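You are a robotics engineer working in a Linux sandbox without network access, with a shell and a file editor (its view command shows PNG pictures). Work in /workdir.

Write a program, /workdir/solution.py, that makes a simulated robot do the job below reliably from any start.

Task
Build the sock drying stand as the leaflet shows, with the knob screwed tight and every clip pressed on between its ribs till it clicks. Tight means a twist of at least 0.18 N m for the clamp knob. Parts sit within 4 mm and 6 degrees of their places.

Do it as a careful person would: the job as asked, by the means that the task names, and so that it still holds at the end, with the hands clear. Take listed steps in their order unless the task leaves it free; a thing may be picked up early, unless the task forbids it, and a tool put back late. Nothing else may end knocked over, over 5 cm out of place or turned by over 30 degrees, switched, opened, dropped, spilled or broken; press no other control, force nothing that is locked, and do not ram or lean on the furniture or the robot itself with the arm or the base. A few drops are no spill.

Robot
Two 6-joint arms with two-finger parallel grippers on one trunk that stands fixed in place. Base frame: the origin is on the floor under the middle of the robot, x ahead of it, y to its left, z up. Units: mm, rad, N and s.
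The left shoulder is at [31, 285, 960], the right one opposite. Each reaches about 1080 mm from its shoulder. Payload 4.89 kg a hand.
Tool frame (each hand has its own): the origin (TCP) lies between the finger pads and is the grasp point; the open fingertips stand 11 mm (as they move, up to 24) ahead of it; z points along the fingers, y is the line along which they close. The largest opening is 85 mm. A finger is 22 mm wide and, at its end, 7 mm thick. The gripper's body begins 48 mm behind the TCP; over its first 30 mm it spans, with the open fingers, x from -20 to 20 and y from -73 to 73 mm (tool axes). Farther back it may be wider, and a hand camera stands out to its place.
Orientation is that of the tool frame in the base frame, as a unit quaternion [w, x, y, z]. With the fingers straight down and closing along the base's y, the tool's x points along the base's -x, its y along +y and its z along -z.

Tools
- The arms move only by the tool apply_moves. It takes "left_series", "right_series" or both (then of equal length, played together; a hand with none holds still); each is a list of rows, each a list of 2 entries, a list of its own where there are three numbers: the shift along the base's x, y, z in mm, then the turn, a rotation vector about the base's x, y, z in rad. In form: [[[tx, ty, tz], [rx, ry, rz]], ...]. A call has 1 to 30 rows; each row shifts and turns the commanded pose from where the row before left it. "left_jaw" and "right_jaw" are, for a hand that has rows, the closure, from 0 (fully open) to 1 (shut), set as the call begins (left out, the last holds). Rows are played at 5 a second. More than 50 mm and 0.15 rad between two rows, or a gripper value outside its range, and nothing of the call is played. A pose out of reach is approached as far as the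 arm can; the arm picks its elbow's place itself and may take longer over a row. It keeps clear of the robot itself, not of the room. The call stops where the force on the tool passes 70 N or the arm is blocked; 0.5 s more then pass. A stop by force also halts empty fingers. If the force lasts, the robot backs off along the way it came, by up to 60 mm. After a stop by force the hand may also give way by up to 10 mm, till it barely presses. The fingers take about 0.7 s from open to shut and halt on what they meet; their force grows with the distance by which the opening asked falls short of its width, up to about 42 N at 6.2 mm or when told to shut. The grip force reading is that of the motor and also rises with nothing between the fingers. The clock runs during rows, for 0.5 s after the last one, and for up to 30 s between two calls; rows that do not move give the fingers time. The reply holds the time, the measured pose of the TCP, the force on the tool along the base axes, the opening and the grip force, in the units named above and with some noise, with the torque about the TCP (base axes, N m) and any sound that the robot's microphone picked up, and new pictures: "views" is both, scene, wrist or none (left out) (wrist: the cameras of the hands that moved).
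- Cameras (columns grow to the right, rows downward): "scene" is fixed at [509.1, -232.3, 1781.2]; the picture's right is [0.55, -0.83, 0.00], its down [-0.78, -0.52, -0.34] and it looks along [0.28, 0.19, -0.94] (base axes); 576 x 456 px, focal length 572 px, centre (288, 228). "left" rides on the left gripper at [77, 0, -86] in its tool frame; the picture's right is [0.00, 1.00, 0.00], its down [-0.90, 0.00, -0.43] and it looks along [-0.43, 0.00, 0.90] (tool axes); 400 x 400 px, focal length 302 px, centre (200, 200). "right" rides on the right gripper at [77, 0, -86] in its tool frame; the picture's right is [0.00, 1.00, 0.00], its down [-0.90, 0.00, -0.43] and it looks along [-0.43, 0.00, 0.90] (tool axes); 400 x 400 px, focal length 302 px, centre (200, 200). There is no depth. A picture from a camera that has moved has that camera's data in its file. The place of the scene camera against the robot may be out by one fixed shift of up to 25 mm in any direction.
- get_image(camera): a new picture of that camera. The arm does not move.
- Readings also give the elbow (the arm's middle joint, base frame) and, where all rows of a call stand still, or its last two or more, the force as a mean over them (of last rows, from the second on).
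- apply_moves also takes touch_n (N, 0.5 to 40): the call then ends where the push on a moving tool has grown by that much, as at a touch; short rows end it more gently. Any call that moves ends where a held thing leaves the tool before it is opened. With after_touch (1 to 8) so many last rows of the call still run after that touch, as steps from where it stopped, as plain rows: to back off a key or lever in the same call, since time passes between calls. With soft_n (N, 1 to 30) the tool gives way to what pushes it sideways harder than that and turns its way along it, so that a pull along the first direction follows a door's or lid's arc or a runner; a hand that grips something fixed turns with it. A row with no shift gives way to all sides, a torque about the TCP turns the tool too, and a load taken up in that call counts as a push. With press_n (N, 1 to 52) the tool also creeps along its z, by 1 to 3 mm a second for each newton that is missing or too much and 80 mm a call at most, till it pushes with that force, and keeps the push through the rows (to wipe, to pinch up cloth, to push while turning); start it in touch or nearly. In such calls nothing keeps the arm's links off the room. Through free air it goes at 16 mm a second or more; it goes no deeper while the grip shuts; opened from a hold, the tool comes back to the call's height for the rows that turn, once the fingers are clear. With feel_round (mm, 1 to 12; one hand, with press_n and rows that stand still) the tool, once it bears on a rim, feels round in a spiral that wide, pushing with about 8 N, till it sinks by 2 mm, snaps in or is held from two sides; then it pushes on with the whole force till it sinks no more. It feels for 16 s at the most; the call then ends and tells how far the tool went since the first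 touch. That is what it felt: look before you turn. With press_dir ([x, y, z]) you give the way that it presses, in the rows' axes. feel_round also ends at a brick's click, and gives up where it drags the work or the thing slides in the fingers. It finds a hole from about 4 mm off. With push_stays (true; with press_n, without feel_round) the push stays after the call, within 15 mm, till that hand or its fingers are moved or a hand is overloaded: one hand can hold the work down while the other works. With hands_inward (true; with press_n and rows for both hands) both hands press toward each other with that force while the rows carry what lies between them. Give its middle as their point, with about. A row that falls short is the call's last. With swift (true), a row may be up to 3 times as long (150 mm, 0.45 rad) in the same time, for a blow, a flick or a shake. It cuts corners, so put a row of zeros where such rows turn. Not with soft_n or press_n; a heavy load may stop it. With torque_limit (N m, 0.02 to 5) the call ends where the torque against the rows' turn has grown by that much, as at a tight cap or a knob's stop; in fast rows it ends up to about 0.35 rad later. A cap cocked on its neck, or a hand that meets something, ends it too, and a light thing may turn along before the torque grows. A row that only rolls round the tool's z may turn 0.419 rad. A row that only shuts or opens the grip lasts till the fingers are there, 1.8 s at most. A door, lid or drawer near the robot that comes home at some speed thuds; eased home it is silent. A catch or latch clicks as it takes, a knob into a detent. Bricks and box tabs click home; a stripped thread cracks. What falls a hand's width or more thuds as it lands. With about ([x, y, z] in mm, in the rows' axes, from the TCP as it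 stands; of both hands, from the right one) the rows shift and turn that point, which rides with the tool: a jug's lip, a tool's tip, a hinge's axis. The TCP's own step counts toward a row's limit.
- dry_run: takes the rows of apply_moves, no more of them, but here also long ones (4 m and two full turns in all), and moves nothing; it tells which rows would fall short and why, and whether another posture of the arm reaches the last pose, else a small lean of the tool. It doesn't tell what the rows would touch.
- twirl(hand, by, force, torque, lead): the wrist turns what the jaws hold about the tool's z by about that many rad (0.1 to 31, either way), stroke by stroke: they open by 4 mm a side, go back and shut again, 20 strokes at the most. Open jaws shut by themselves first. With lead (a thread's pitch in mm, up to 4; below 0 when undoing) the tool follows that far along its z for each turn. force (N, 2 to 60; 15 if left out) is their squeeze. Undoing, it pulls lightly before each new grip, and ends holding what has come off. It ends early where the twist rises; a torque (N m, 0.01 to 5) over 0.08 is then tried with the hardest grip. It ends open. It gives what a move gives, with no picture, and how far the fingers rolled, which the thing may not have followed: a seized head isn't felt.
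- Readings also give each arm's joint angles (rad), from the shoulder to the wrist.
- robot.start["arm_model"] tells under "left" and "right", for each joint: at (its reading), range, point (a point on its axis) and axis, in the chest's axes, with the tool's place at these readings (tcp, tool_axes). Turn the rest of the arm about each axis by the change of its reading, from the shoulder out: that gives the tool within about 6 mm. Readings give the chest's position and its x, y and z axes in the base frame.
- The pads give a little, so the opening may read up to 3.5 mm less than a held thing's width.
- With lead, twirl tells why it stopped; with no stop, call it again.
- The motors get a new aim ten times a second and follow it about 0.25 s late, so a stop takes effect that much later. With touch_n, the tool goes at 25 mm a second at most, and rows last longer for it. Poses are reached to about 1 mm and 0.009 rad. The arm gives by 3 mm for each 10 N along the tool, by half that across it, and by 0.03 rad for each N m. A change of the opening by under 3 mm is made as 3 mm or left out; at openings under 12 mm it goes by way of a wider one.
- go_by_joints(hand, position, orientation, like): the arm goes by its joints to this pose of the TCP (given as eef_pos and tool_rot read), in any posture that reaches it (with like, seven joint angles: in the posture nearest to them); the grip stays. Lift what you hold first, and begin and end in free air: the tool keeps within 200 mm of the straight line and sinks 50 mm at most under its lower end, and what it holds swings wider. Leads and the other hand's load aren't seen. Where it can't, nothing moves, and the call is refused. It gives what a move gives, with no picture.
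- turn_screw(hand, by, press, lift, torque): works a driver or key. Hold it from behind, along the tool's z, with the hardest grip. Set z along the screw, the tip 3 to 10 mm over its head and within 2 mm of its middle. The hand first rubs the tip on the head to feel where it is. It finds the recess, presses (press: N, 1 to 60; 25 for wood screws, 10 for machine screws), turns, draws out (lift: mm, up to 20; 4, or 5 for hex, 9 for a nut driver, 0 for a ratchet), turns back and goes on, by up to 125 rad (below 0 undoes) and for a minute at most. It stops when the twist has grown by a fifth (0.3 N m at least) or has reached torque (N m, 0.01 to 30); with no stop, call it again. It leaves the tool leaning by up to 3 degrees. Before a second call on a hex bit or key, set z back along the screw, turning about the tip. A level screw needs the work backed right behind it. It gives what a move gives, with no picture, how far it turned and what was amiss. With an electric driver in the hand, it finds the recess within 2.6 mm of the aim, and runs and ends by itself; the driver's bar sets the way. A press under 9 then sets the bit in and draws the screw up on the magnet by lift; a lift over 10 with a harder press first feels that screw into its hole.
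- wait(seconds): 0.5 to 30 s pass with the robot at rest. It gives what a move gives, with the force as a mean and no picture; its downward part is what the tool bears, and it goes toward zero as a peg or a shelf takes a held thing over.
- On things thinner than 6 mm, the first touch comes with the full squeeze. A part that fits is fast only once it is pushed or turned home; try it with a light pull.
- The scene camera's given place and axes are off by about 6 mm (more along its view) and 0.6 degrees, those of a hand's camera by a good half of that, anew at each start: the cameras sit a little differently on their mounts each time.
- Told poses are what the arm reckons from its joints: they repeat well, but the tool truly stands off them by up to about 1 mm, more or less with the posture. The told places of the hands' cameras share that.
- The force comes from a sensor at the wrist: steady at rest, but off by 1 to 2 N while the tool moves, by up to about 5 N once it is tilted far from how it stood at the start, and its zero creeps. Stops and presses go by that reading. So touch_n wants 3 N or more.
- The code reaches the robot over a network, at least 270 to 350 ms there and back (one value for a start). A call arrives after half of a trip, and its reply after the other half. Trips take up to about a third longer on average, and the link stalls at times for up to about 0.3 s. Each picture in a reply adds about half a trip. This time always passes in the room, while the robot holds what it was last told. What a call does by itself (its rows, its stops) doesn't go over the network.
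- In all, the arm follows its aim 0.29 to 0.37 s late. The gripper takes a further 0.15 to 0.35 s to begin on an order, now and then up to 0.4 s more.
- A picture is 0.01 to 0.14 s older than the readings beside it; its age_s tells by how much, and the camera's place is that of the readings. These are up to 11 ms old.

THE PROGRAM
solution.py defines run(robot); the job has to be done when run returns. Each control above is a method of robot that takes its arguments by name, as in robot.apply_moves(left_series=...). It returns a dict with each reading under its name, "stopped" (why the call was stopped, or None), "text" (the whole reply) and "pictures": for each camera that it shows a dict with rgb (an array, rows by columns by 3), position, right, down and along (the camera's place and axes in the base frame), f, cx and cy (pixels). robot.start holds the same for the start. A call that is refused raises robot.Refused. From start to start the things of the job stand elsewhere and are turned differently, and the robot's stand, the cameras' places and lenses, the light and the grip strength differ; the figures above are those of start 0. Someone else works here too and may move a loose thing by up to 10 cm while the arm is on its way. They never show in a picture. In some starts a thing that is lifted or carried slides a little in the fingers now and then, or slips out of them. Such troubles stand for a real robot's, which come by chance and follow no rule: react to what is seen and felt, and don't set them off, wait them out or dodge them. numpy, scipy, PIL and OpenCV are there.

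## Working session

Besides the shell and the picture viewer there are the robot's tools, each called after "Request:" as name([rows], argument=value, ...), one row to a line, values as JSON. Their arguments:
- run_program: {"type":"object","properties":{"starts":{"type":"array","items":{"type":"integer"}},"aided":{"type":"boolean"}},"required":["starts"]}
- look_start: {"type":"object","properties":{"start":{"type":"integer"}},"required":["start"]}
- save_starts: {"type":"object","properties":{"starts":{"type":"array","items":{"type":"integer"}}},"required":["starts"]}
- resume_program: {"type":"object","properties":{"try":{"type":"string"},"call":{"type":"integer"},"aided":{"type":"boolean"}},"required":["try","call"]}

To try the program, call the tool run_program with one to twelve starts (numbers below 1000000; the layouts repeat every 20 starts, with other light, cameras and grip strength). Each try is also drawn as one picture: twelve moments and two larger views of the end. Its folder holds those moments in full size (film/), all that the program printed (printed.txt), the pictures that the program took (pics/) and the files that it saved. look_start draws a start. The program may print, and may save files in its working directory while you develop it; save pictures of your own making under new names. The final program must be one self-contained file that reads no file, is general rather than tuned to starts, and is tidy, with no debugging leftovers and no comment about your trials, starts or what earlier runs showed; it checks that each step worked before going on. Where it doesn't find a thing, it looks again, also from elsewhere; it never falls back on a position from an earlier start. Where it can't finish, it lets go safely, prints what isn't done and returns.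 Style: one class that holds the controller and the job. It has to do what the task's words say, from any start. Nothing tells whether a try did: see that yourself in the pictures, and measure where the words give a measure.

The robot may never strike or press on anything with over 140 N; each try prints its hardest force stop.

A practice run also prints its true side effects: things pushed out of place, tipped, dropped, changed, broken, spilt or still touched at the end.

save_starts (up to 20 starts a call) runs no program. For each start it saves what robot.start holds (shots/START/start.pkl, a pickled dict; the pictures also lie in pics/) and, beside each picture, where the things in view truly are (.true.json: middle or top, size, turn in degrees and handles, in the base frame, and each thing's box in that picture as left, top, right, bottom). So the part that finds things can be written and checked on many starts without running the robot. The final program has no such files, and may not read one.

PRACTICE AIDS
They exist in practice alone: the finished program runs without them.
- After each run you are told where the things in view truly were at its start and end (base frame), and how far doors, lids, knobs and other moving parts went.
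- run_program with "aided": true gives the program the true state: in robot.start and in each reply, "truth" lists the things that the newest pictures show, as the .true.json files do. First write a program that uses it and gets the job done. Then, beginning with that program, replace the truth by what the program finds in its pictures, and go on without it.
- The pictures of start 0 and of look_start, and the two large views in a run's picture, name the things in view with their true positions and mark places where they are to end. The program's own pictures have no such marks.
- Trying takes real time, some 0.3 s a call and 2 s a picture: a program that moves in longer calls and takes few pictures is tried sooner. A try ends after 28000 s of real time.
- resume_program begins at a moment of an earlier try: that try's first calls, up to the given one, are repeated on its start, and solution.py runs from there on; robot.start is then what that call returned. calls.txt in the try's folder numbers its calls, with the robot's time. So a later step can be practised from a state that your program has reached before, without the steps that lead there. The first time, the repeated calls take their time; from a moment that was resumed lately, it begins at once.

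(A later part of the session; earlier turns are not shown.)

```bash
cd /workdir; sed -n 66,150p my/mock.py | cut -c1-240; grep -A12 "#42 t" tmp/m4_1/log.txt | cut -c1-150
```

```text
            if pts[:, 0].min() > 620 and min(apart(pts.mean(0), x.base) for x in s.arms) < 1040 and min(distance_to(t, pts).min() for t in without(s.things, part)) > 4: part.pose = at; return
    def seat_for(s, part, at, tol):
        if part.kind not in SEATS: return None
        W = SEATS[part.kind]
        for b in s.things:
            if b.kind == W.base and (b.base or b.kind == 'foot'):
                for pl in W.poses:
                    g = b.pose @ pl; rel = inverse(g) @ at
                    if part.kind == 'hub' and rel[2, 2] < -.9: continue
                    ang = norm(turn_between(np.eye(4), rel)[:2]) if part.kind == 'knob' else norm(turn_between(np.eye(4), rel))
                    if apart(rel[:3, 3], 0) < tol and ang < .08 and -12 < rel[2, 3] < W.entry + 10: return b, g, rel
    def floor(s, kind, rel):
        off = rel[:3, 3] + s.err; W = SEATS[kind]
        if kind in CLIPS: return W.rim if abs(off[1]) > 2.3 else 3 if abs(off[0]) < 1.25 else 5
        if kind == 'hub' and abs(off[:2]).max() > 4.5: return W.entry
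        return 0 if abs(off[:2]).max() < dict(pole=.6, hub=.6, knob=.7, arm=1.7)[kind] else W.rim
    def hits(s, a, tool, joints):
        o = without(s.arms, a)[0]; sp = body(a, joints, a.opening); nh = len(hand_spheres(85))
        for t in s.things:
            if t is not a.part and clearance(sp, [t], None, 0)[0] < -1.5: return f'hand-{t.kind}'
        if clearance(sp * (1, 1, 1, .9), [])[0] < -.5: return 'hand-table'
        if clearance(sp, [], body(o, o.joints, o.opening)[0])[0] < -2: return 'hand-hand'
        if a.part and a.part is not o.part:
            at = tool @ a.rel; pts = placed(at, part_points(a.part.kind)); S = s.seat_for(a.part, at, 9)
            if pts[:, 2].min() < TABLE - 1: return 'part-table'
            if S: return 'seated' if S[2][2, 3] < s.floor(a.part.kind, S[2]) - .3 else None
            for t in s.things:
                if t is not a.part and distance_to(t, pts).min() < -1: return f'{a.part.kind}-{t.kind}'
    def jaw(s, a, want):
        s.t += .7 * abs(want - a.opening) / 85 + .3
        if want > a.opening:
            part, a.part, a.opening = a.part, None, want
            if part and not any(x.part is part for x in s.arms) and not part.base:
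                S = s.seat_for(part, part.pose, 9)
                if S and s.floor(part.kind, S[2]) < 6 and (part.kind not in ('blue', 'yellow') or a.clicked): part.base, part.pose = S[0], S[1]
                elif min(placed(part.pose, part.shape.corners)[:, 2]) > TABLE + 4: s.ev('DROP ' + part.kind); s.scatter(part, middle_of(part), 40, True)
            return
        if a.part: return
        for op in np.arange(a.opening, want, -.5):
            tip = fingertip(op); pad = box((-10, -5, 0, 5, 10), (op / 2,), tip - np.array([1, 4, 9, 15, 25, 35]))
            for t in s.things:
                if norm(middle_of(t) - a.tool[:3, 3]) > t.shape.radius + 60: continue
                d = [distance_to(t, placed(a.tool, pad * (1, k, 1))).min() for k in (1, -1)]
                if d[0] + d[1] < .2 and max(d) < 6:
                    if t.kind == 'arm' and not t.base:
                        y = a.tool[:3, 1]; ax = max([k * t.pose[:3, i] for i in range(3) for k in (1, -1)], key=lambda v: v @ y); c = placed(a.tool, (tip - 5) * Z)
                        if ax @ y < .995: t.pose = pose(c, np.cross(ax, y)) @ pose(-c) @ t.pose; break
                    if not t.base and t.kind != 'foot' and not any(x.part is t for x in s.arms): t.pose = shifted(t.pose, a.tool[:3, 1] * (d[0] - d[1]) / 2)
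                    a.part, a.rel, a.opening = t, inverse(a.tool) @ t.pose, op - .5 if t.kind != 'knob' or op > 44 else 34
                    s.err = s.rng.normal(0, .8, 3) * (1, 1, 0); a.clicked = False
                    a.slip = s.t + s.rng.uniform(1.5, 8) if s.rng.random() < s.p and not t.base and t.kind != 'foot' else 1e9
                    return
        a.opening = want
    def apply_moves(s, views='none', touch_n=None, press_n=None, feel_round=None, press_dir=None, torque_limit=None, **k):
        a = s.arms['right_series' in k]; rows = np.array(k[a.name + '_series'], float); stopped = None; text = ''; s.t += .85
        if not 1 <= len(rows) <= 30 or norm(rows[:, 0], axis=1).max() > 50: raise s.Refused('rows')
        if a.name + '_jaw' in k: s.jaw(a, 85 * (1 - k[a.name + '_jaw']))
        if not a.part and len(rows) > 4 and not touch_n and s.rng.random() < s.p / 2:
            end = a.tool[:3, 3] + rows[:, 0].sum(0); c = [t for t in s.things if t.kind in SEATS and not t.base and norm(middle_of(t) - end) < 130 and not any(x.part is t for x in s.arms)]
            if c: t = min(c, key=lambda t: norm(middle_of(t) - end)); s.scatter(t, middle_of(t), 100); s.ev('moved ' + t.kind)
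        cmd = a.tool
        for sh, ro in rows:
            roll = norm(np.cross(ro, cmd[:3, 2])) < .003
            if norm(ro) > (.419 if roll else .15): raise s.Refused('turn')
            n = 1 + int(norm(sh) / (1 if touch_n else 12))
            for _ in range(n):
                cmd = pose(cmd[:3, 3] + sh / n, turn(ro / n) @ cmd[:3, :3]); j = solve(a, cmd); s.t += max(.2, norm(sh) / 25 if touch_n else 0) / n
                if np.isnan(j[0]): s.ev('out of reach'); continue
                h = s.hits(a, cmd, j) if not (a.part and a.part.base) else None
                if h and a.opening < 1 and h[5:] in SEATS:
                    tip = placed(cmd, 22 * Z); t = min([t for t in s.things if t.kind == h[5:]], key=lambda t: distance_to(t, [tip])[0])
                    if not t.base:
                        d = sh / n * (1, 1, 0) * 1.2; r = (tip - middle_of(t)) * (1, 1, 0); c2 = (t.shape.radius * .55) ** 2; w = np.cross(r, d) / (c2 + r @ r); m = middle_of(t)
                        t.pose = pose(m + d - np.cross(w, r), w) @ pose(-m) @ t.pose; h = None
                if h and not s.hits(a, a.tool, a.joints):
                    if not touch_n or h.startswith('hand'): s.ev('HIT ' + h)
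                    stopped = 'force ' + h; break
                a.tool, a.joints = cmd, j
                if a.part and a.part.base:
                    s.screw += -ro[2] / n; a.part.pose = a.part.base.pose @ pose((223.5 - s.screw * .197) * Z, -s.screw * Z)
                    if torque_limit and ((s.screw - 37.5) * .74 > torque_limit or s.rng.random() < .01) and ro[2] < -1e-3: stopped = 'torque'; break
                elif a.part:
                    a.part.pose = a.tool @ a.rel
                    if a.part.kind == 'foot': a.part.pose = pose(a.part.pose[:3, 3] * (1, 1, 0) + TABLE * Z, heading_of(a.part.pose) * Z)
                    if s.t > a.slip and not any(x.part is a.part for x in without(s.arms, a)):
    #42 t137.7 cpu0.0 r n15 {'touch_n': 4.5} p[714.9, -45.2, 956.5] F[0, 0, 0] Tz0 o57.5 g0 force seated 
  push_home hub@[715.0, -45.0, 930.0] -> True err[-6.4, -27.6, -70.7] yaw77/77 tilt0/0
    #43 t139.2 cpu0.0 r n1 {'right_jaw': 0.11} p[714.9, -45.2, 956.5] F[0, 0, 0] Tz0 o76.0 g0  
    #44 t141.3 cpu0.0 r n6 {'views': 'wrist'} p[714.9, -45.1, 1016.5] F[0, 0, 0] Tz0 o76.0 g0  
  refit pole@[715.0, -44.0, 752.0] -> fit(n304 s1.00 w1.00) err[-0.1, 0.3, 0.0] yaw-13/-13 tilt0/0
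  refit hub@[715.0, -45.0, 930.0] -> fit(n279 s1.00 w1.00) err[-0.2, 0.0, 0.0] yaw77/77 tilt0/0
  fit_seated hub@[715.0, -45.0, 930.0] -> fit(n279 s1.00 w1.00) err[-0.2, 0.0, 0.0] yaw77/77 tilt0/0
carry_out plan(arm@[824.0, 483.0, 764.0] up[-0.0, -0.0, 1.0] left w12 dir[-0.0, 0.0, -1.0] cost2.1 seat@[710.0, -65.0, 954.0])
    #45 t144.9 cpu0.1 r n13 {} p[520.0, -450.0, 1050.0] F[0, 0, 0] Tz0 o76.0 g0  
    #46 t148.9 cpu0.0 l n14 {'views': 'wrist', 'left_jaw': 0.65} p[823.2, 455.4, 839.1] F[0, 0, 0] Tz0 o30.0 g0  
  refit arm@[824.0, 483.0, 764.0] -> fit(n161 s1.00 w1.00) err[0.1, -0.1, 0.0] yaw-92/-92 tilt0/0
take left arm@[824.0, 483.0, 764.0] .
    #47 t152.4 cpu0.0 l n12 {'touch_n': 4.5} p[823.1, 455.4, 791.1] F[0, 0, 0] Tz0 o30.0 g0  
```

Request:
run_program(starts=[422,412,424,425,426,427,428,429,430,431,433,434], aided=true)

```text
start 422: the program ran to its end; ended at 796 s after 274 calls; force stops 0; side effects: none; picture: runs/024_start422/film.png
truly, at the start (base frame, mm): stand foot middle [707.0, 79.0, 762.0], turned 70.0 degrees; square pole middle [639.0, 330.0, 753.0], turned 93.0 degrees; arm hub middle [753.0, -93.0, 752.0], turned 43.0 degrees; stand arm middle [901.0, 378.0, 762.0], turned -85.0 degrees; stand arm middle [779.0, 423.0, 746.0], turned -62.0 degrees; stand arm middle [794.0, 287.0, 746.0], turned 16.0 degrees; stand arm middle [914.0, 176.0, 746.0], turned -179.0 degrees; clamp knob middle [694.0, -198.0, 751.0], turned -97.0 degrees; blue sock clip middle [794.0, -187.0, 766.0], turned -112.0 degrees; blue sock clip middle [837.0, -112.0, 766.0], turned -83.0 degrees; blue sock clip middle [799.0, -253.0, 748.0], turned -78.0 degrees; blue sock clip middle [759.0, -367.0, 766.0], turned -64.0 degrees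; yellow sock clip middle [918.0, -172.0, 766.0], turned -70.0 degrees; yellow sock clip middle [931.0, -242.0, 766.0], turned -108.0 degrees; yellow sock clip middle [998.0, -240.0, 766.0], turned -122.0 degrees; yellow sock clip middle [952.0, -326.0, 748.0], turned 137.0 degrees
truly, at the end (base frame, mm): stand foot middle [713.0, -2.0, 762.0], turned 77.0 degrees; square pole middle [713.0, -2.0, 867.0], turned 167.0 degrees; arm hub middle [713.0, -2.0, 942.0], turned 78.0 degrees; stand arm middle [696.0, -82.0, 952.0], turned -102.0 degrees; stand arm middle [729.0, 79.0, 952.0], turned 79.0 degrees; stand arm middle [793.0, -19.0, 952.0], turned -12.0 degrees; stand arm middle [633.0, 15.0, 952.0], turned 168.0 degrees; clamp knob middle [713.0, -2.0, 979.0], turned -159.0 degrees; blue sock clip middle [698.0, -72.0, 946.0], turned -102.0 degrees; blue sock clip middle [783.0, -17.0, 946.0], turned -11.0 degrees; blue sock clip middle [643.0, 13.0, 946.0], turned 168.0 degrees; blue sock clip middle [727.0, 69.0, 947.0], turned -101.0 degrees; yellow sock clip middle [687.0, -127.0, 946.0], turned -102.0 degrees; yellow sock clip middle [738.0, 124.0, 947.0], turned -101.0 degrees; yellow sock clip middle [588.0, 25.0, 946.0], turned -12.0 degrees; yellow sock clip middle [838.0, -29.0, 946.0], turned 168.0 degrees
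0 setbacks; 0 drops; 796s The stand is built. calls 274 cpu 22

start 412: the program ran to its end; ended at 864 s after 282 calls; force stops 0; side effects: none; picture: runs/024_start412/film.png
truly, at the start (base frame, mm): stand foot middle [740.0, -21.0, 762.0], turned 79.0 degrees; square pole middle [698.0, 390.0, 753.0], turned 91.0 degrees; arm hub middle [957.0, 5.0, 752.0], turned -23.0 degrees; stand arm middle [875.0, 176.0, 746.0], turned 32.0 degrees; stand arm middle [995.0, 454.0, 746.0], turned -90.0 degrees; stand arm middle [622.0, 350.0, 746.0], turned -76.0 degrees; stand arm middle [780.0, 335.0, 746.0], turned -63.0 degrees; clamp knob middle [735.0, -298.0, 751.0], turned -73.0 degrees; blue sock clip middle [757.0, -196.0, 748.0], turned -54.0 degrees; blue sock clip middle [842.0, -213.0, 748.0], turned -107.0 degrees; blue sock clip middle [818.0, -299.0, 766.0], turned -89.0 degrees; blue sock clip middle [840.0, -399.0, 766.0], turned -113.0 degrees; yellow sock clip middle [934.0, -165.0, 766.0], turned -120.0 degrees; yellow sock clip middle [1001.0, -169.0, 766.0], turned -75.0 degrees; yellow sock clip middle [984.0, -281.0, 748.0], turned -14.0 degrees; yellow sock clip middle [954.0, -382.0, 766.0], turned -110.0 degrees
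truly, at the end (base frame, mm): stand foot middle [713.0, -47.0, 762.0], turned 77.0 degrees; square pole middle [713.0, -47.0, 867.0], turned 167.0 degrees; arm hub middle [713.0, -47.0, 942.0], turned -14.0 degrees; stand arm middle [732.0, 32.0, 952.0], turned 77.0 degrees; stand arm middle [633.0, -28.0, 952.0], turned 167.0 degrees; stand arm middle [694.0, -127.0, 952.0], turned -103.0 degrees; stand arm middle [793.0, -65.0, 952.0], turned -12.0 degrees; clamp knob middle [713.0, -47.0, 979.0], turned -109.0 degrees; blue sock clip middle [730.0, 23.0, 946.0], turned -103.0 degrees; blue sock clip middle [643.0, -30.0, 946.0], turned -12.0 degrees; blue sock clip middle [783.0, -63.0, 946.0], turned -13.0 degrees; blue sock clip middle [696.0, -117.0, 947.0], turned -103.0 degrees; yellow sock clip middle [742.0, 77.0, 946.0], turned -103.0 degrees; yellow sock clip middle [588.0, -18.0, 946.0], turned -12.0 degrees; yellow sock clip middle [838.0, -74.0, 946.0], turned 168.0 degrees; yellow sock clip middle [683.0, -172.0, 947.0], turned -103.0 degrees
0 setbacks; 0 drops; 864s The stand is built. calls 282 cpu 29

start 424: the program ran to its end; ended at 1024 s after 322 calls; force stops 0; side effects: none; picture: runs/024_start424/film.png
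truly, at the start (base frame, mm): stand foot middle [849.0, 9.0, 762.0], turned -6.0 degrees; square pole middle [713.0, 384.0, 753.0], turned 92.0 degrees; arm hub middle [719.0, -377.0, 752.0], turned 47.0 degrees; stand arm middle [653.0, 408.0, 746.0], turned -95.0 degrees; stand arm middle [819.0, 421.0, 762.0], turned -92.0 degrees; stand arm middle [881.0, 196.0, 746.0], turned 163.0 degrees; stand arm middle [1103.0, 346.0, 746.0], turned -100.0 degrees; clamp knob middle [730.0, -180.0, 751.0], turned 154.0 degrees; blue sock clip middle [850.0, -153.0, 748.0], turned 39.0 degrees; blue sock clip middle [808.0, -241.0, 748.0], turned -174.0 degrees; blue sock clip middle [816.0, -294.0, 766.0], turned -95.0 degrees; blue sock clip middle [911.0, -307.0, 766.0], turned -85.0 degrees; yellow sock clip middle [938.0, -140.0, 766.0], turned -117.0 degrees; yellow sock clip middle [947.0, -227.0, 748.0], turned 18.0 degrees; yellow sock clip middle [995.0, -331.0, 748.0], turned 125.0 degrees; yellow sock clip middle [888.0, -390.0, 766.0], turned -75.0 degrees
truly, at the end (base frame, mm): stand foot middle [720.0, -47.0, 762.0], turned -13.0 degrees; square pole middle [720.0, -47.0, 867.0], turned 167.0 degrees; arm hub middle [720.0, -47.0, 942.0], turned 76.0 degrees; stand arm middle [738.0, 33.0, 952.0], turned 78.0 degrees; stand arm middle [799.0, -65.0, 952.0], turned -13.0 degrees; stand arm middle [641.0, -26.0, 952.0], turned 165.0 degrees; stand arm middle [702.0, -127.0, 952.0], turned -103.0 degrees; clamp knob middle [720.0, -47.0, 979.0], turned 145.0 degrees; blue sock clip middle [704.0, -117.0, 947.0], turned -103.0 degrees; blue sock clip middle [790.0, -63.0, 946.0], turned 167.0 degrees; blue sock clip middle [736.0, 23.0, 946.0], turned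 -102.0 degrees; blue sock clip middle [651.0, -28.0, 946.0], turned -14.0 degrees; yellow sock clip middle [845.0, -76.0, 946.0], turned 167.0 degrees; yellow sock clip middle [692.0, -172.0, 947.0], turned -103.0 degrees; yellow sock clip middle [748.0, 78.0, 946.0], turned -102.0 degrees; yellow sock clip middle [597.0, -14.0, 946.0], turned -15.0 degrees
1 setbacks; 0 drops; 1024s The stand is built. calls 322 cpu 32

start 425: the program ran to its end; ended at 714 s after 238 calls; force stops 0; side effects: none; picture: runs/024_start425/film.png
truly, at the start (base frame, mm): stand foot middle [820.0, -38.0, 762.0], turned 180.0 degrees; square pole middle [691.0, 315.0, 753.0], turned 86.0 degrees; arm hub middle [696.0, -306.0, 752.0], turned 121.0 degrees; stand arm middle [629.0, 255.0, 746.0], turned 91.0 degrees; stand arm middle [866.0, 329.0, 762.0], turned -102.0 degrees; stand arm middle [780.0, 172.0, 746.0], turned -64.0 degrees; stand arm middle [963.0, 164.0, 746.0], turned -174.0 degrees; clamp knob middle [703.0, -440.0, 751.0], turned -116.0 degrees; blue sock clip middle [825.0, -182.0, 766.0], turned -103.0 degrees; blue sock clip middle [810.0, -325.0, 748.0], turned -156.0 degrees; blue sock clip middle [919.0, -349.0, 766.0], turned -82.0 degrees; blue sock clip middle [808.0, -469.0, 766.0], turned -66.0 degrees; yellow sock clip middle [940.0, -280.0, 766.0], turned -125.0 degrees; yellow sock clip middle [1005.0, -288.0, 766.0], turned -108.0 degrees; yellow sock clip middle [957.0, -412.0, 766.0], turned -108.0 degrees; yellow sock clip middle [804.0, -407.0, 766.0], turned -121.0 degrees
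truly, at the end (base frame, mm): stand foot middle [723.0, -46.0, 762.0], turned 167.0 degrees; square pole middle [722.0, -46.0, 867.0], turned 168.0 degrees; arm hub middle [722.0, -46.0, 942.0], turned 166.0 degrees; stand arm middle [802.0, -65.0, 952.0], turned -14.0 degrees; stand arm middle [704.0, -125.0, 952.0], turned -102.0 degrees; stand arm middle [741.0, 34.0, 952.0], turned 77.0 degrees; stand arm middle [642.0, -27.0, 952.0], turned 167.0 degrees; clamp knob middle [722.0, -46.0, 979.0], turned -69.0 degrees; blue sock clip middle [739.0, 24.0, 946.0], turned -102.0 degrees; blue sock clip middle [792.0, -63.0, 946.0], turned 167.0 degrees; blue sock clip middle [707.0, -116.0, 946.0], turned -103.0 degrees; blue sock clip middle [652.0, -29.0, 947.0], turned -13.0 degrees; yellow sock clip middle [751.0, 79.0, 946.0], turned -103.0 degrees; yellow sock clip middle [846.0, -76.0, 946.0], turned 166.0 degrees; yellow sock clip middle [597.0, -17.0, 947.0], turned -12.0 degrees; yellow sock clip middle [695.0, -171.0, 946.0], turned -103.0 degrees
0 setbacks; 0 drops; 714s The stand is built. calls 238 cpu 22

start 426: the program ran to its end; ended at 759 s after 243 calls; force stops 0; side effects: none; picture: runs/024_start426/film.png
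truly, at the start (base frame, mm): stand foot middle [742.0, 38.0, 762.0], turned -24.0 degrees; square pole middle [700.0, 381.0, 753.0], turned 90.0 degrees; arm hub middle [936.0, -94.0, 752.0], turned -163.0 degrees; stand arm middle [647.0, 335.0, 746.0], turned -96.0 degrees; stand arm middle [917.0, 277.0, 746.0], turned -93.0 degrees; stand arm middle [855.0, 390.0, 762.0], turned -77.0 degrees; stand arm middle [899.0, 400.0, 762.0], turned -77.0 degrees; clamp knob middle [756.0, -268.0, 751.0], turned -71.0 degrees; blue sock clip middle [781.0, -164.0, 766.0], turned -89.0 degrees; blue sock clip middle [855.0, -220.0, 766.0], turned -96.0 degrees; blue sock clip middle [842.0, -283.0, 748.0], turned 150.0 degrees; blue sock clip middle [805.0, -402.0, 748.0], turned 49.0 degrees; yellow sock clip middle [935.0, -160.0, 766.0], turned -99.0 degrees; yellow sock clip middle [950.0, -234.0, 748.0], turned -161.0 degrees; yellow sock clip middle [918.0, -309.0, 766.0], turned -86.0 degrees; yellow sock clip middle [1040.0, -358.0, 766.0], turned -125.0 degrees
truly, at the end (base frame, mm): stand foot middle [713.0, -63.0, 762.0], turned -13.0 degrees; square pole middle [713.0, -63.0, 867.0], turned 167.0 degrees; arm hub middle [714.0, -63.0, 942.0], turned 166.0 degrees; stand arm middle [634.0, -44.0, 952.0], turned 167.0 degrees; stand arm middle [793.0, -83.0, 952.0], turned -14.0 degrees; stand arm middle [694.0, -142.0, 952.0], turned -104.0 degrees; stand arm middle [733.0, 17.0, 952.0], turned 77.0 degrees; clamp knob middle [713.0, -63.0, 979.0], turned -112.0 degrees; blue sock clip middle [696.0, -133.0, 947.0], turned -104.0 degrees; blue sock clip middle [730.0, 7.0, 946.0], turned -103.0 degrees; blue sock clip middle [644.0, -46.0, 946.0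], turned 167.0 degrees; blue sock clip middle [783.0, -81.0, 946.0], turned 166.0 degrees; yellow sock clip middle [743.0, 62.0, 946.0], turned -104.0 degrees; yellow sock clip middle [837.0, -94.0, 946.0], turned 166.0 degrees; yellow sock clip middle [683.0, -187.0, 947.0], turned -104.0 degrees; yellow sock clip middle [589.0, -34.0, 946.0], turned -13.0 degrees
0 setbacks; 0 drops; 759s The stand is built. calls 243 cpu 26

start 427: the program ran to its end; ended at 756 s after 259 calls; force stops 0; side effects: none; picture: runs/024_start427/film.png
truly, at the start (base frame, mm): stand foot middle [876.0, 112.0, 762.0], turned -166.0 degrees; square pole middle [649.0, 337.0, 753.0], turned 81.0 degrees; arm hub middle [687.0, -407.0, 752.0], turned 76.0 degrees; stand arm middle [783.0, 293.0, 746.0], turned 38.0 degrees; stand arm middle [816.0, 434.0, 762.0], turned -102.0 degrees; stand arm middle [1033.0, 247.0, 746.0], turned 75.0 degrees; stand arm middle [904.0, 415.0, 762.0], turned -102.0 degrees; clamp knob middle [763.0, -249.0, 751.0], turned -118.0 degrees; blue sock clip middle [759.0, -174.0, 766.0], turned -122.0 degrees; blue sock clip middle [841.0, -236.0, 766.0], turned -99.0 degrees; blue sock clip middle [751.0, -323.0, 766.0], turned -68.0 degrees; blue sock clip middle [821.0, -332.0, 766.0], turned -67.0 degrees; yellow sock clip middle [855.0, -140.0, 748.0], turned 111.0 degrees; yellow sock clip middle [920.0, -200.0, 766.0], turned -85.0 degrees; yellow sock clip middle [979.0, -238.0, 766.0], turned -82.0 degrees; yellow sock clip middle [1001.0, -359.0, 766.0], turned -84.0 degrees
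truly, at the end (base frame, mm): stand foot middle [720.0, -46.0, 762.0], turned 167.0 degrees; square pole middle [720.0, -46.0, 867.0], turned 167.0 degrees; arm hub middle [720.0, -46.0, 942.0], turned 76.0 degrees; stand arm middle [641.0, -25.0, 952.0], turned 166.0 degrees; stand arm middle [740.0, 34.0, 952.0], turned 76.0 degrees; stand arm middle [800.0, -65.0, 952.0], turned -13.0 degrees; stand arm middle [701.0, -125.0, 952.0], turned -103.0 degrees; clamp knob middle [720.0, -46.0, 979.0], turned -161.0 degrees; blue sock clip middle [738.0, 24.0, 947.0], turned -104.0 degrees; blue sock clip middle [790.0, -63.0, 946.0], turned -15.0 degrees; blue sock clip middle [703.0, -116.0, 946.0], turned -103.0 degrees; blue sock clip middle [651.0, -28.0, 946.0], turned -14.0 degrees; yellow sock clip middle [845.0, -76.0, 946.0], turned 165.0 degrees; yellow sock clip middle [596.0, -14.0, 946.0], turned -14.0 degrees; yellow sock clip middle [751.0, 79.0, 947.0], turned -105.0 degrees; yellow sock clip middle [690.0, -170.0, 946.0], turned -104.0 degrees
1 setbacks; 0 drops; 756s The stand is built. calls 259 cpu 25

start 428: the program ran to its end; ended at 791 s after 276 calls; force stops 0; side effects: none; picture: runs/024_start428/film.png
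truly, at the start (base frame, mm): stand foot middle [906.0, -99.0, 762.0], turned -89.0 degrees; square pole middle [675.0, 276.0, 753.0], turned 77.0 degrees; arm hub middle [710.0, -150.0, 752.0], turned -79.0 degrees; stand arm middle [851.0, 47.0, 746.0], turned 164.0 degrees; stand arm middle [1005.0, 227.0, 746.0], turned -60.0 degrees; stand arm middle [862.0, 257.0, 762.0], turned -110.0 degrees; stand arm middle [839.0, 420.0, 746.0], turned -60.0 degrees; clamp knob middle [680.0, -434.0, 751.0], turned -54.0 degrees; blue sock clip middle [813.0, -244.0, 766.0], turned -79.0 degrees; blue sock clip middle [763.0, -296.0, 766.0], turned -83.0 degrees; blue sock clip middle [821.0, -380.0, 766.0], turned -81.0 degrees; blue sock clip middle [949.0, -339.0, 766.0], turned -110.0 degrees; yellow sock clip middle [963.0, -238.0, 766.0], turned -87.0 degrees; yellow sock clip middle [905.0, -290.0, 766.0], turned -76.0 degrees; yellow sock clip middle [1043.0, -367.0, 766.0], turned -93.0 degrees; yellow sock clip middle [907.0, -479.0, 766.0], turned -77.0 degrees
truly, at the end (base frame, mm): stand foot middle [710.0, -64.0, 762.0], turned -107.0 degrees; square pole middle [710.0, -64.0, 867.0], turned 164.0 degrees; arm hub middle [710.0, -64.0, 942.0], turned -107.0 degrees; stand arm middle [788.0, -87.0, 952.0], turned -17.0 degrees; stand arm middle [632.0, -39.0, 952.0], turned 163.0 degrees; stand arm middle [686.0, -142.0, 952.0], turned -107.0 degrees; stand arm middle [733.0, 15.0, 952.0], turned 74.0 degrees; clamp knob middle [710.0, -64.0, 979.0], turned -27.0 degrees; blue sock clip middle [689.0, -133.0, 946.0], turned -107.0 degrees; blue sock clip middle [642.0, -42.0, 946.0], turned -17.0 degrees; blue sock clip middle [779.0, -85.0, 946.0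], turned -16.0 degrees; blue sock clip middle [730.0, 5.0, 947.0], turned -105.0 degrees; yellow sock clip middle [746.0, 59.0, 947.0], turned -106.0 degrees; yellow sock clip middle [588.0, -26.0, 946.0], turned -17.0 degrees; yellow sock clip middle [673.0, -186.0, 946.0], turned -106.0 degrees; yellow sock clip middle [833.0, -101.0, 946.0], turned -16.0 degrees
0 setbacks; 0 drops; 790s The stand is built. calls 276 cpu 20

start 429: the program ran to its end; ended at 1005 s after 324 calls; force stops 0; side effects: none; picture: runs/024_start429/film.png
truly, at the start (base frame, mm): stand foot middle [902.0, 94.0, 762.0], turned 179.0 degrees; square pole middle [736.0, 171.0, 753.0], turned 34.0 degrees; arm hub middle [723.0, 21.0, 752.0], turned 39.0 degrees; stand arm middle [716.0, 362.0, 746.0], turned -19.0 degrees; stand arm middle [712.0, 580.0, 746.0], turned 10.0 degrees; stand arm middle [889.0, 317.0, 746.0], turned 63.0 degrees; stand arm middle [940.0, 352.0, 746.0], turned 73.0 degrees; clamp knob middle [746.0, -160.0, 751.0], turned -92.0 degrees; blue sock clip middle [804.0, -67.0, 748.0], turned 177.0 degrees; blue sock clip middle [835.0, -127.0, 766.0], turned -90.0 degrees; blue sock clip middle [823.0, -192.0, 748.0], turned -92.0 degrees; blue sock clip middle [745.0, -273.0, 766.0], turned -96.0 degrees; yellow sock clip middle [929.0, -36.0, 766.0], turned -71.0 degrees; yellow sock clip middle [974.0, -115.0, 748.0], turned -13.0 degrees; yellow sock clip middle [959.0, -194.0, 766.0], turned -85.0 degrees; yellow sock clip middle [924.0, -279.0, 766.0], turned -108.0 degrees
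truly, at the end (base frame, mm): stand foot middle [721.0, -12.0, 762.0], turned 167.0 degrees; square pole middle [721.0, -12.0, 867.0], turned 77.0 degrees; arm hub middle [721.0, -12.0, 942.0], turned 77.0 degrees; stand arm middle [800.0, -31.0, 952.0], turned -13.0 degrees; stand arm middle [641.0, 7.0, 952.0], turned 167.0 degrees; stand arm middle [703.0, -92.0, 952.0], turned -102.0 degrees; stand arm middle [739.0, 68.0, 952.0], turned 77.0 degrees; clamp knob middle [721.0, -12.0, 979.0], turned -114.0 degrees; blue sock clip middle [790.0, -28.0, 946.0], turned 167.0 degrees; blue sock clip middle [650.0, 5.0, 946.0], turned 168.0 degrees; blue sock clip middle [737.0, 59.0, 946.0], turned -102.0 degrees; blue sock clip middle [705.0, -82.0, 947.0], turned -102.0 degrees; yellow sock clip middle [750.0, 113.0, 946.0], turned -103.0 degrees; yellow sock clip middle [845.0, -41.0, 946.0], turned 166.0 degrees; yellow sock clip middle [596.0, 18.0, 946.0], turned -12.0 degrees; yellow sock clip middle [694.0, -137.0, 946.0], turned -102.0 degrees
3 setbacks; 0 drops; 1004s The stand is built. calls 324 cpu 33

start 430: the program ran to its end; ended at 889 s after 280 calls; force stops 0; side effects: none; picture: runs/024_start430/film.png
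truly, at the start (base frame, mm): stand foot middle [727.0, 19.0, 762.0], turned 33.0 degrees; square pole middle [674.0, 411.0, 753.0], turned 81.0 degrees; arm hub middle [671.0, -293.0, 752.0], turned -123.0 degrees; stand arm middle [654.0, 212.0, 746.0], turned 116.0 degrees; stand arm middle [924.0, 120.0, 746.0], turned 45.0 degrees; stand arm middle [872.0, 243.0, 746.0], turned -168.0 degrees; stand arm middle [921.0, 429.0, 762.0], turned -83.0 degrees; clamp knob middle [765.0, -327.0, 751.0], turned -163.0 degrees; blue sock clip middle [714.0, -172.0, 748.0], turned -175.0 degrees; blue sock clip middle [809.0, -222.0, 748.0], turned 130.0 degrees; blue sock clip middle [839.0, -303.0, 766.0], turned -90.0 degrees; blue sock clip middle [842.0, -372.0, 766.0], turned -66.0 degrees; yellow sock clip middle [964.0, -99.0, 748.0], turned -149.0 degrees; yellow sock clip middle [911.0, -182.0, 766.0], turned -61.0 degrees; yellow sock clip middle [1004.0, -302.0, 748.0], turned 140.0 degrees; yellow sock clip middle [897.0, -264.0, 766.0], turned -75.0 degrees
truly, at the end (base frame, mm): stand foot middle [717.0, -43.0, 762.0], turned 77.0 degrees; square pole middle [717.0, -43.0, 867.0], turned 167.0 degrees; arm hub middle [717.0, -43.0, 942.0], turned -104.0 degrees; stand arm middle [735.0, 37.0, 952.0], turned 78.0 degrees; stand arm middle [796.0, -63.0, 952.0], turned -14.0 degrees; stand arm middle [638.0, -23.0, 952.0], turned 166.0 degrees; stand arm middle [698.0, -122.0, 952.0], turned -103.0 degrees; clamp knob middle [717.0, -42.0, 979.0], turned -114.0 degrees; blue sock clip middle [787.0, -60.0, 946.0], turned 166.0 degrees; blue sock clip middle [647.0, -25.0, 946.0], turned 166.0 degrees; blue sock clip middle [700.0, -113.0, 947.0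], turned -104.0 degrees; blue sock clip middle [733.0, 27.0, 946.0], turned -102.0 degrees; yellow sock clip middle [593.0, -11.0, 946.0], turned 166.0 degrees; yellow sock clip middle [745.0, 82.0, 946.0], turned -102.0 degrees; yellow sock clip middle [841.0, -74.0, 946.0], turned 166.0 degrees; yellow sock clip middle [687.0, -168.0, 947.0], turned -103.0 degrees
0 setbacks; 0 drops; 889s The stand is built. calls 280 cpu 29

start 431: the program ran to its end; ended at 839 s after 278 calls; force stops 0; side effects: none; picture: runs/024_start431/film.png
truly, at the start (base frame, mm): stand foot middle [740.0, -69.0, 762.0], turned 168.0 degrees; square pole middle [667.0, 230.0, 753.0], turned 88.0 degrees; arm hub middle [690.0, -265.0, 752.0], turned -22.0 degrees; stand arm middle [725.0, 125.0, 746.0], turned 85.0 degrees; stand arm middle [842.0, 112.0, 746.0], turned -40.0 degrees; stand arm middle [994.0, 189.0, 746.0], turned 81.0 degrees; stand arm middle [989.0, 352.0, 746.0], turned 179.0 degrees; clamp knob middle [698.0, -387.0, 751.0], turned -126.0 degrees; blue sock clip middle [952.0, -175.0, 748.0], turned -138.0 degrees; blue sock clip middle [768.0, -320.0, 766.0], turned -100.0 degrees; blue sock clip middle [785.0, -374.0, 748.0], turned 91.0 degrees; blue sock clip middle [805.0, -490.0, 766.0], turned -71.0 degrees; yellow sock clip middle [816.0, -261.0, 766.0], turned -62.0 degrees; yellow sock clip middle [915.0, -259.0, 766.0], turned -61.0 degrees; yellow sock clip middle [929.0, -393.0, 766.0], turned -120.0 degrees; yellow sock clip middle [947.0, -327.0, 766.0], turned -55.0 degrees
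truly, at the end (base frame, mm): stand foot middle [719.0, -59.0, 762.0], turned 167.0 degrees; square pole middle [719.0, -59.0, 867.0], turned 167.0 degrees; arm hub middle [719.0, -59.0, 942.0], turned -14.0 degrees; stand arm middle [799.0, -78.0, 952.0], turned -13.0 degrees; stand arm middle [641.0, -37.0, 952.0], turned 165.0 degrees; stand arm middle [701.0, -139.0, 952.0], turned -103.0 degrees; stand arm middle [739.0, 20.0, 952.0], turned 76.0 degrees; clamp knob middle [719.0, -59.0, 979.0], turned -155.0 degrees; blue sock clip middle [789.0, -76.0, 946.0], turned 166.0 degrees; blue sock clip middle [703.0, -129.0, 946.0], turned -104.0 degrees; blue sock clip middle [650.0, -40.0, 946.0], turned 165.0 degrees; blue sock clip middle [737.0, 11.0, 947.0], turned -103.0 degrees; yellow sock clip middle [596.0, -25.0, 946.0], turned -15.0 degrees; yellow sock clip middle [690.0, -184.0, 946.0], turned -103.0 degrees; yellow sock clip middle [751.0, 65.0, 946.0], turned -103.0 degrees; yellow sock clip middle [844.0, -88.0, 946.0], turned -14.0 degrees
0 setbacks; 0 drops; 839s The stand is built. calls 278 cpu 21

start 433: the program ran to its end; ended at 864 s after 290 calls; force stops 0; side effects: none; picture: runs/024_start433/film.png
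truly, at the start (base frame, mm): stand foot middle [821.0, 80.0, 762.0], turned 61.0 degrees; square pole middle [645.0, 308.0, 753.0], turned 84.0 degrees; arm hub middle [763.0, -92.0, 752.0], turned 67.0 degrees; stand arm middle [763.0, 494.0, 746.0], turned -81.0 degrees; stand arm middle [819.0, 325.0, 762.0], turned -90.0 degrees; stand arm middle [864.0, 325.0, 762.0], turned -90.0 degrees; stand arm middle [1018.0, 336.0, 746.0], turned 89.0 degrees; clamp knob middle [726.0, -272.0, 751.0], turned 131.0 degrees; blue sock clip middle [893.0, -87.0, 748.0], turned 65.0 degrees; blue sock clip middle [852.0, -225.0, 766.0], turned -73.0 degrees; blue sock clip middle [846.0, -299.0, 748.0], turned -122.0 degrees; blue sock clip middle [800.0, -396.0, 766.0], turned -69.0 degrees; yellow sock clip middle [922.0, -181.0, 766.0], turned -117.0 degrees; yellow sock clip middle [942.0, -246.0, 766.0], turned -96.0 degrees; yellow sock clip middle [1031.0, -276.0, 766.0], turned -85.0 degrees; yellow sock clip middle [976.0, -368.0, 748.0], turned 7.0 degrees
truly, at the end (base frame, mm): stand foot middle [716.0, -61.0, 762.0], turned 77.0 degrees; square pole middle [716.0, -61.0, 867.0], turned 167.0 degrees; arm hub middle [716.0, -61.0, 942.0], turned 76.0 degrees; stand arm middle [796.0, -80.0, 952.0], turned -14.0 degrees; stand arm middle [697.0, -140.0, 952.0], turned -103.0 degrees; stand arm middle [735.0, 19.0, 952.0], turned 77.0 degrees; stand arm middle [637.0, -41.0, 952.0], turned 166.0 degrees; clamp knob middle [716.0, -61.0, 979.0], turned -162.0 degrees; blue sock clip middle [733.0, 10.0, 947.0], turned 78.0 degrees; blue sock clip middle [647.0, -43.0, 946.0], turned -14.0 degrees; blue sock clip middle [699.0, -131.0, 946.0], turned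 77.0 degrees; blue sock clip middle [786.0, -78.0, 946.0], turned -13.0 degrees; yellow sock clip middle [746.0, 64.0, 947.0], turned -103.0 degrees; yellow sock clip middle [687.0, -185.0, 946.0], turned -103.0 degrees; yellow sock clip middle [840.0, -91.0, 946.0], turned -14.0 degrees; yellow sock clip middle [592.0, -29.0, 946.0], turned -14.0 degrees
1 setbacks; 0 drops; 864s The stand is built. calls 290 cpu 29

start 434: the program ran to its end; ended at 766 s after 253 calls; force stops 0; side effects: none; picture: runs/024_start434/film.png
truly, at the start (base frame, mm): stand foot middle [753.0, -15.0, 762.0], turned 97.0 degrees; square pole middle [701.0, 430.0, 753.0], turned 74.0 degrees; arm hub middle [669.0, -319.0, 752.0], turned -74.0 degrees; stand arm middle [800.0, 205.0, 746.0], turned -33.0 degrees; stand arm middle [878.0, 415.0, 762.0], turned -92.0 degrees; stand arm middle [964.0, 240.0, 746.0], turned -137.0 degrees; stand arm middle [1099.0, 283.0, 746.0], turned 177.0 degrees; clamp knob middle [698.0, -203.0, 751.0], turned 58.0 degrees; blue sock clip middle [948.0, -94.0, 748.0], turned -8.0 degrees; blue sock clip middle [791.0, -234.0, 766.0], turned -121.0 degrees; blue sock clip middle [953.0, -206.0, 766.0], turned -112.0 degrees; blue sock clip middle [741.0, -388.0, 766.0], turned -111.0 degrees; yellow sock clip middle [830.0, -177.0, 766.0], turned -82.0 degrees; yellow sock clip middle [889.0, -231.0, 766.0], turned -83.0 degrees; yellow sock clip middle [1065.0, -274.0, 766.0], turned -101.0 degrees; yellow sock clip middle [927.0, -359.0, 748.0], turned -22.0 degrees
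truly, at the end (base frame, mm): stand foot middle [713.0, -29.0, 762.0], turned 76.0 degrees; square pole middle [714.0, -29.0, 867.0], turned -104.0 degrees; arm hub middle [714.0, -29.0, 942.0], turned -14.0 degrees; stand arm middle [733.0, 51.0, 952.0], turned 76.0 degrees; stand arm middle [694.0, -108.0, 952.0], turned -103.0 degrees; stand arm middle [634.0, -9.0, 952.0], turned 166.0 degrees; stand arm middle [793.0, -49.0, 952.0], turned -14.0 degrees; clamp knob middle [714.0, -29.0, 979.0], turned 97.0 degrees; blue sock clip middle [731.0, 41.0, 947.0], turned -103.0 degrees; blue sock clip middle [696.0, -99.0, 946.0], turned -104.0 degrees; blue sock clip middle [783.0, -47.0, 946.0], turned 166.0 degrees; blue sock clip middle [644.0, -11.0, 946.0], turned -14.0 degrees; yellow sock clip middle [744.0, 96.0, 947.0], turned -103.0 degrees; yellow sock clip middle [683.0, -153.0, 946.0], turned -103.0 degrees; yellow sock clip middle [838.0, -60.0, 946.0], turned 166.0 degrees; yellow sock clip middle [589.0, 2.0, 946.0], turned -13.0 degrees
0 setbacks; 0 drops; 766s The stand is built. calls 253 cpu 22
```

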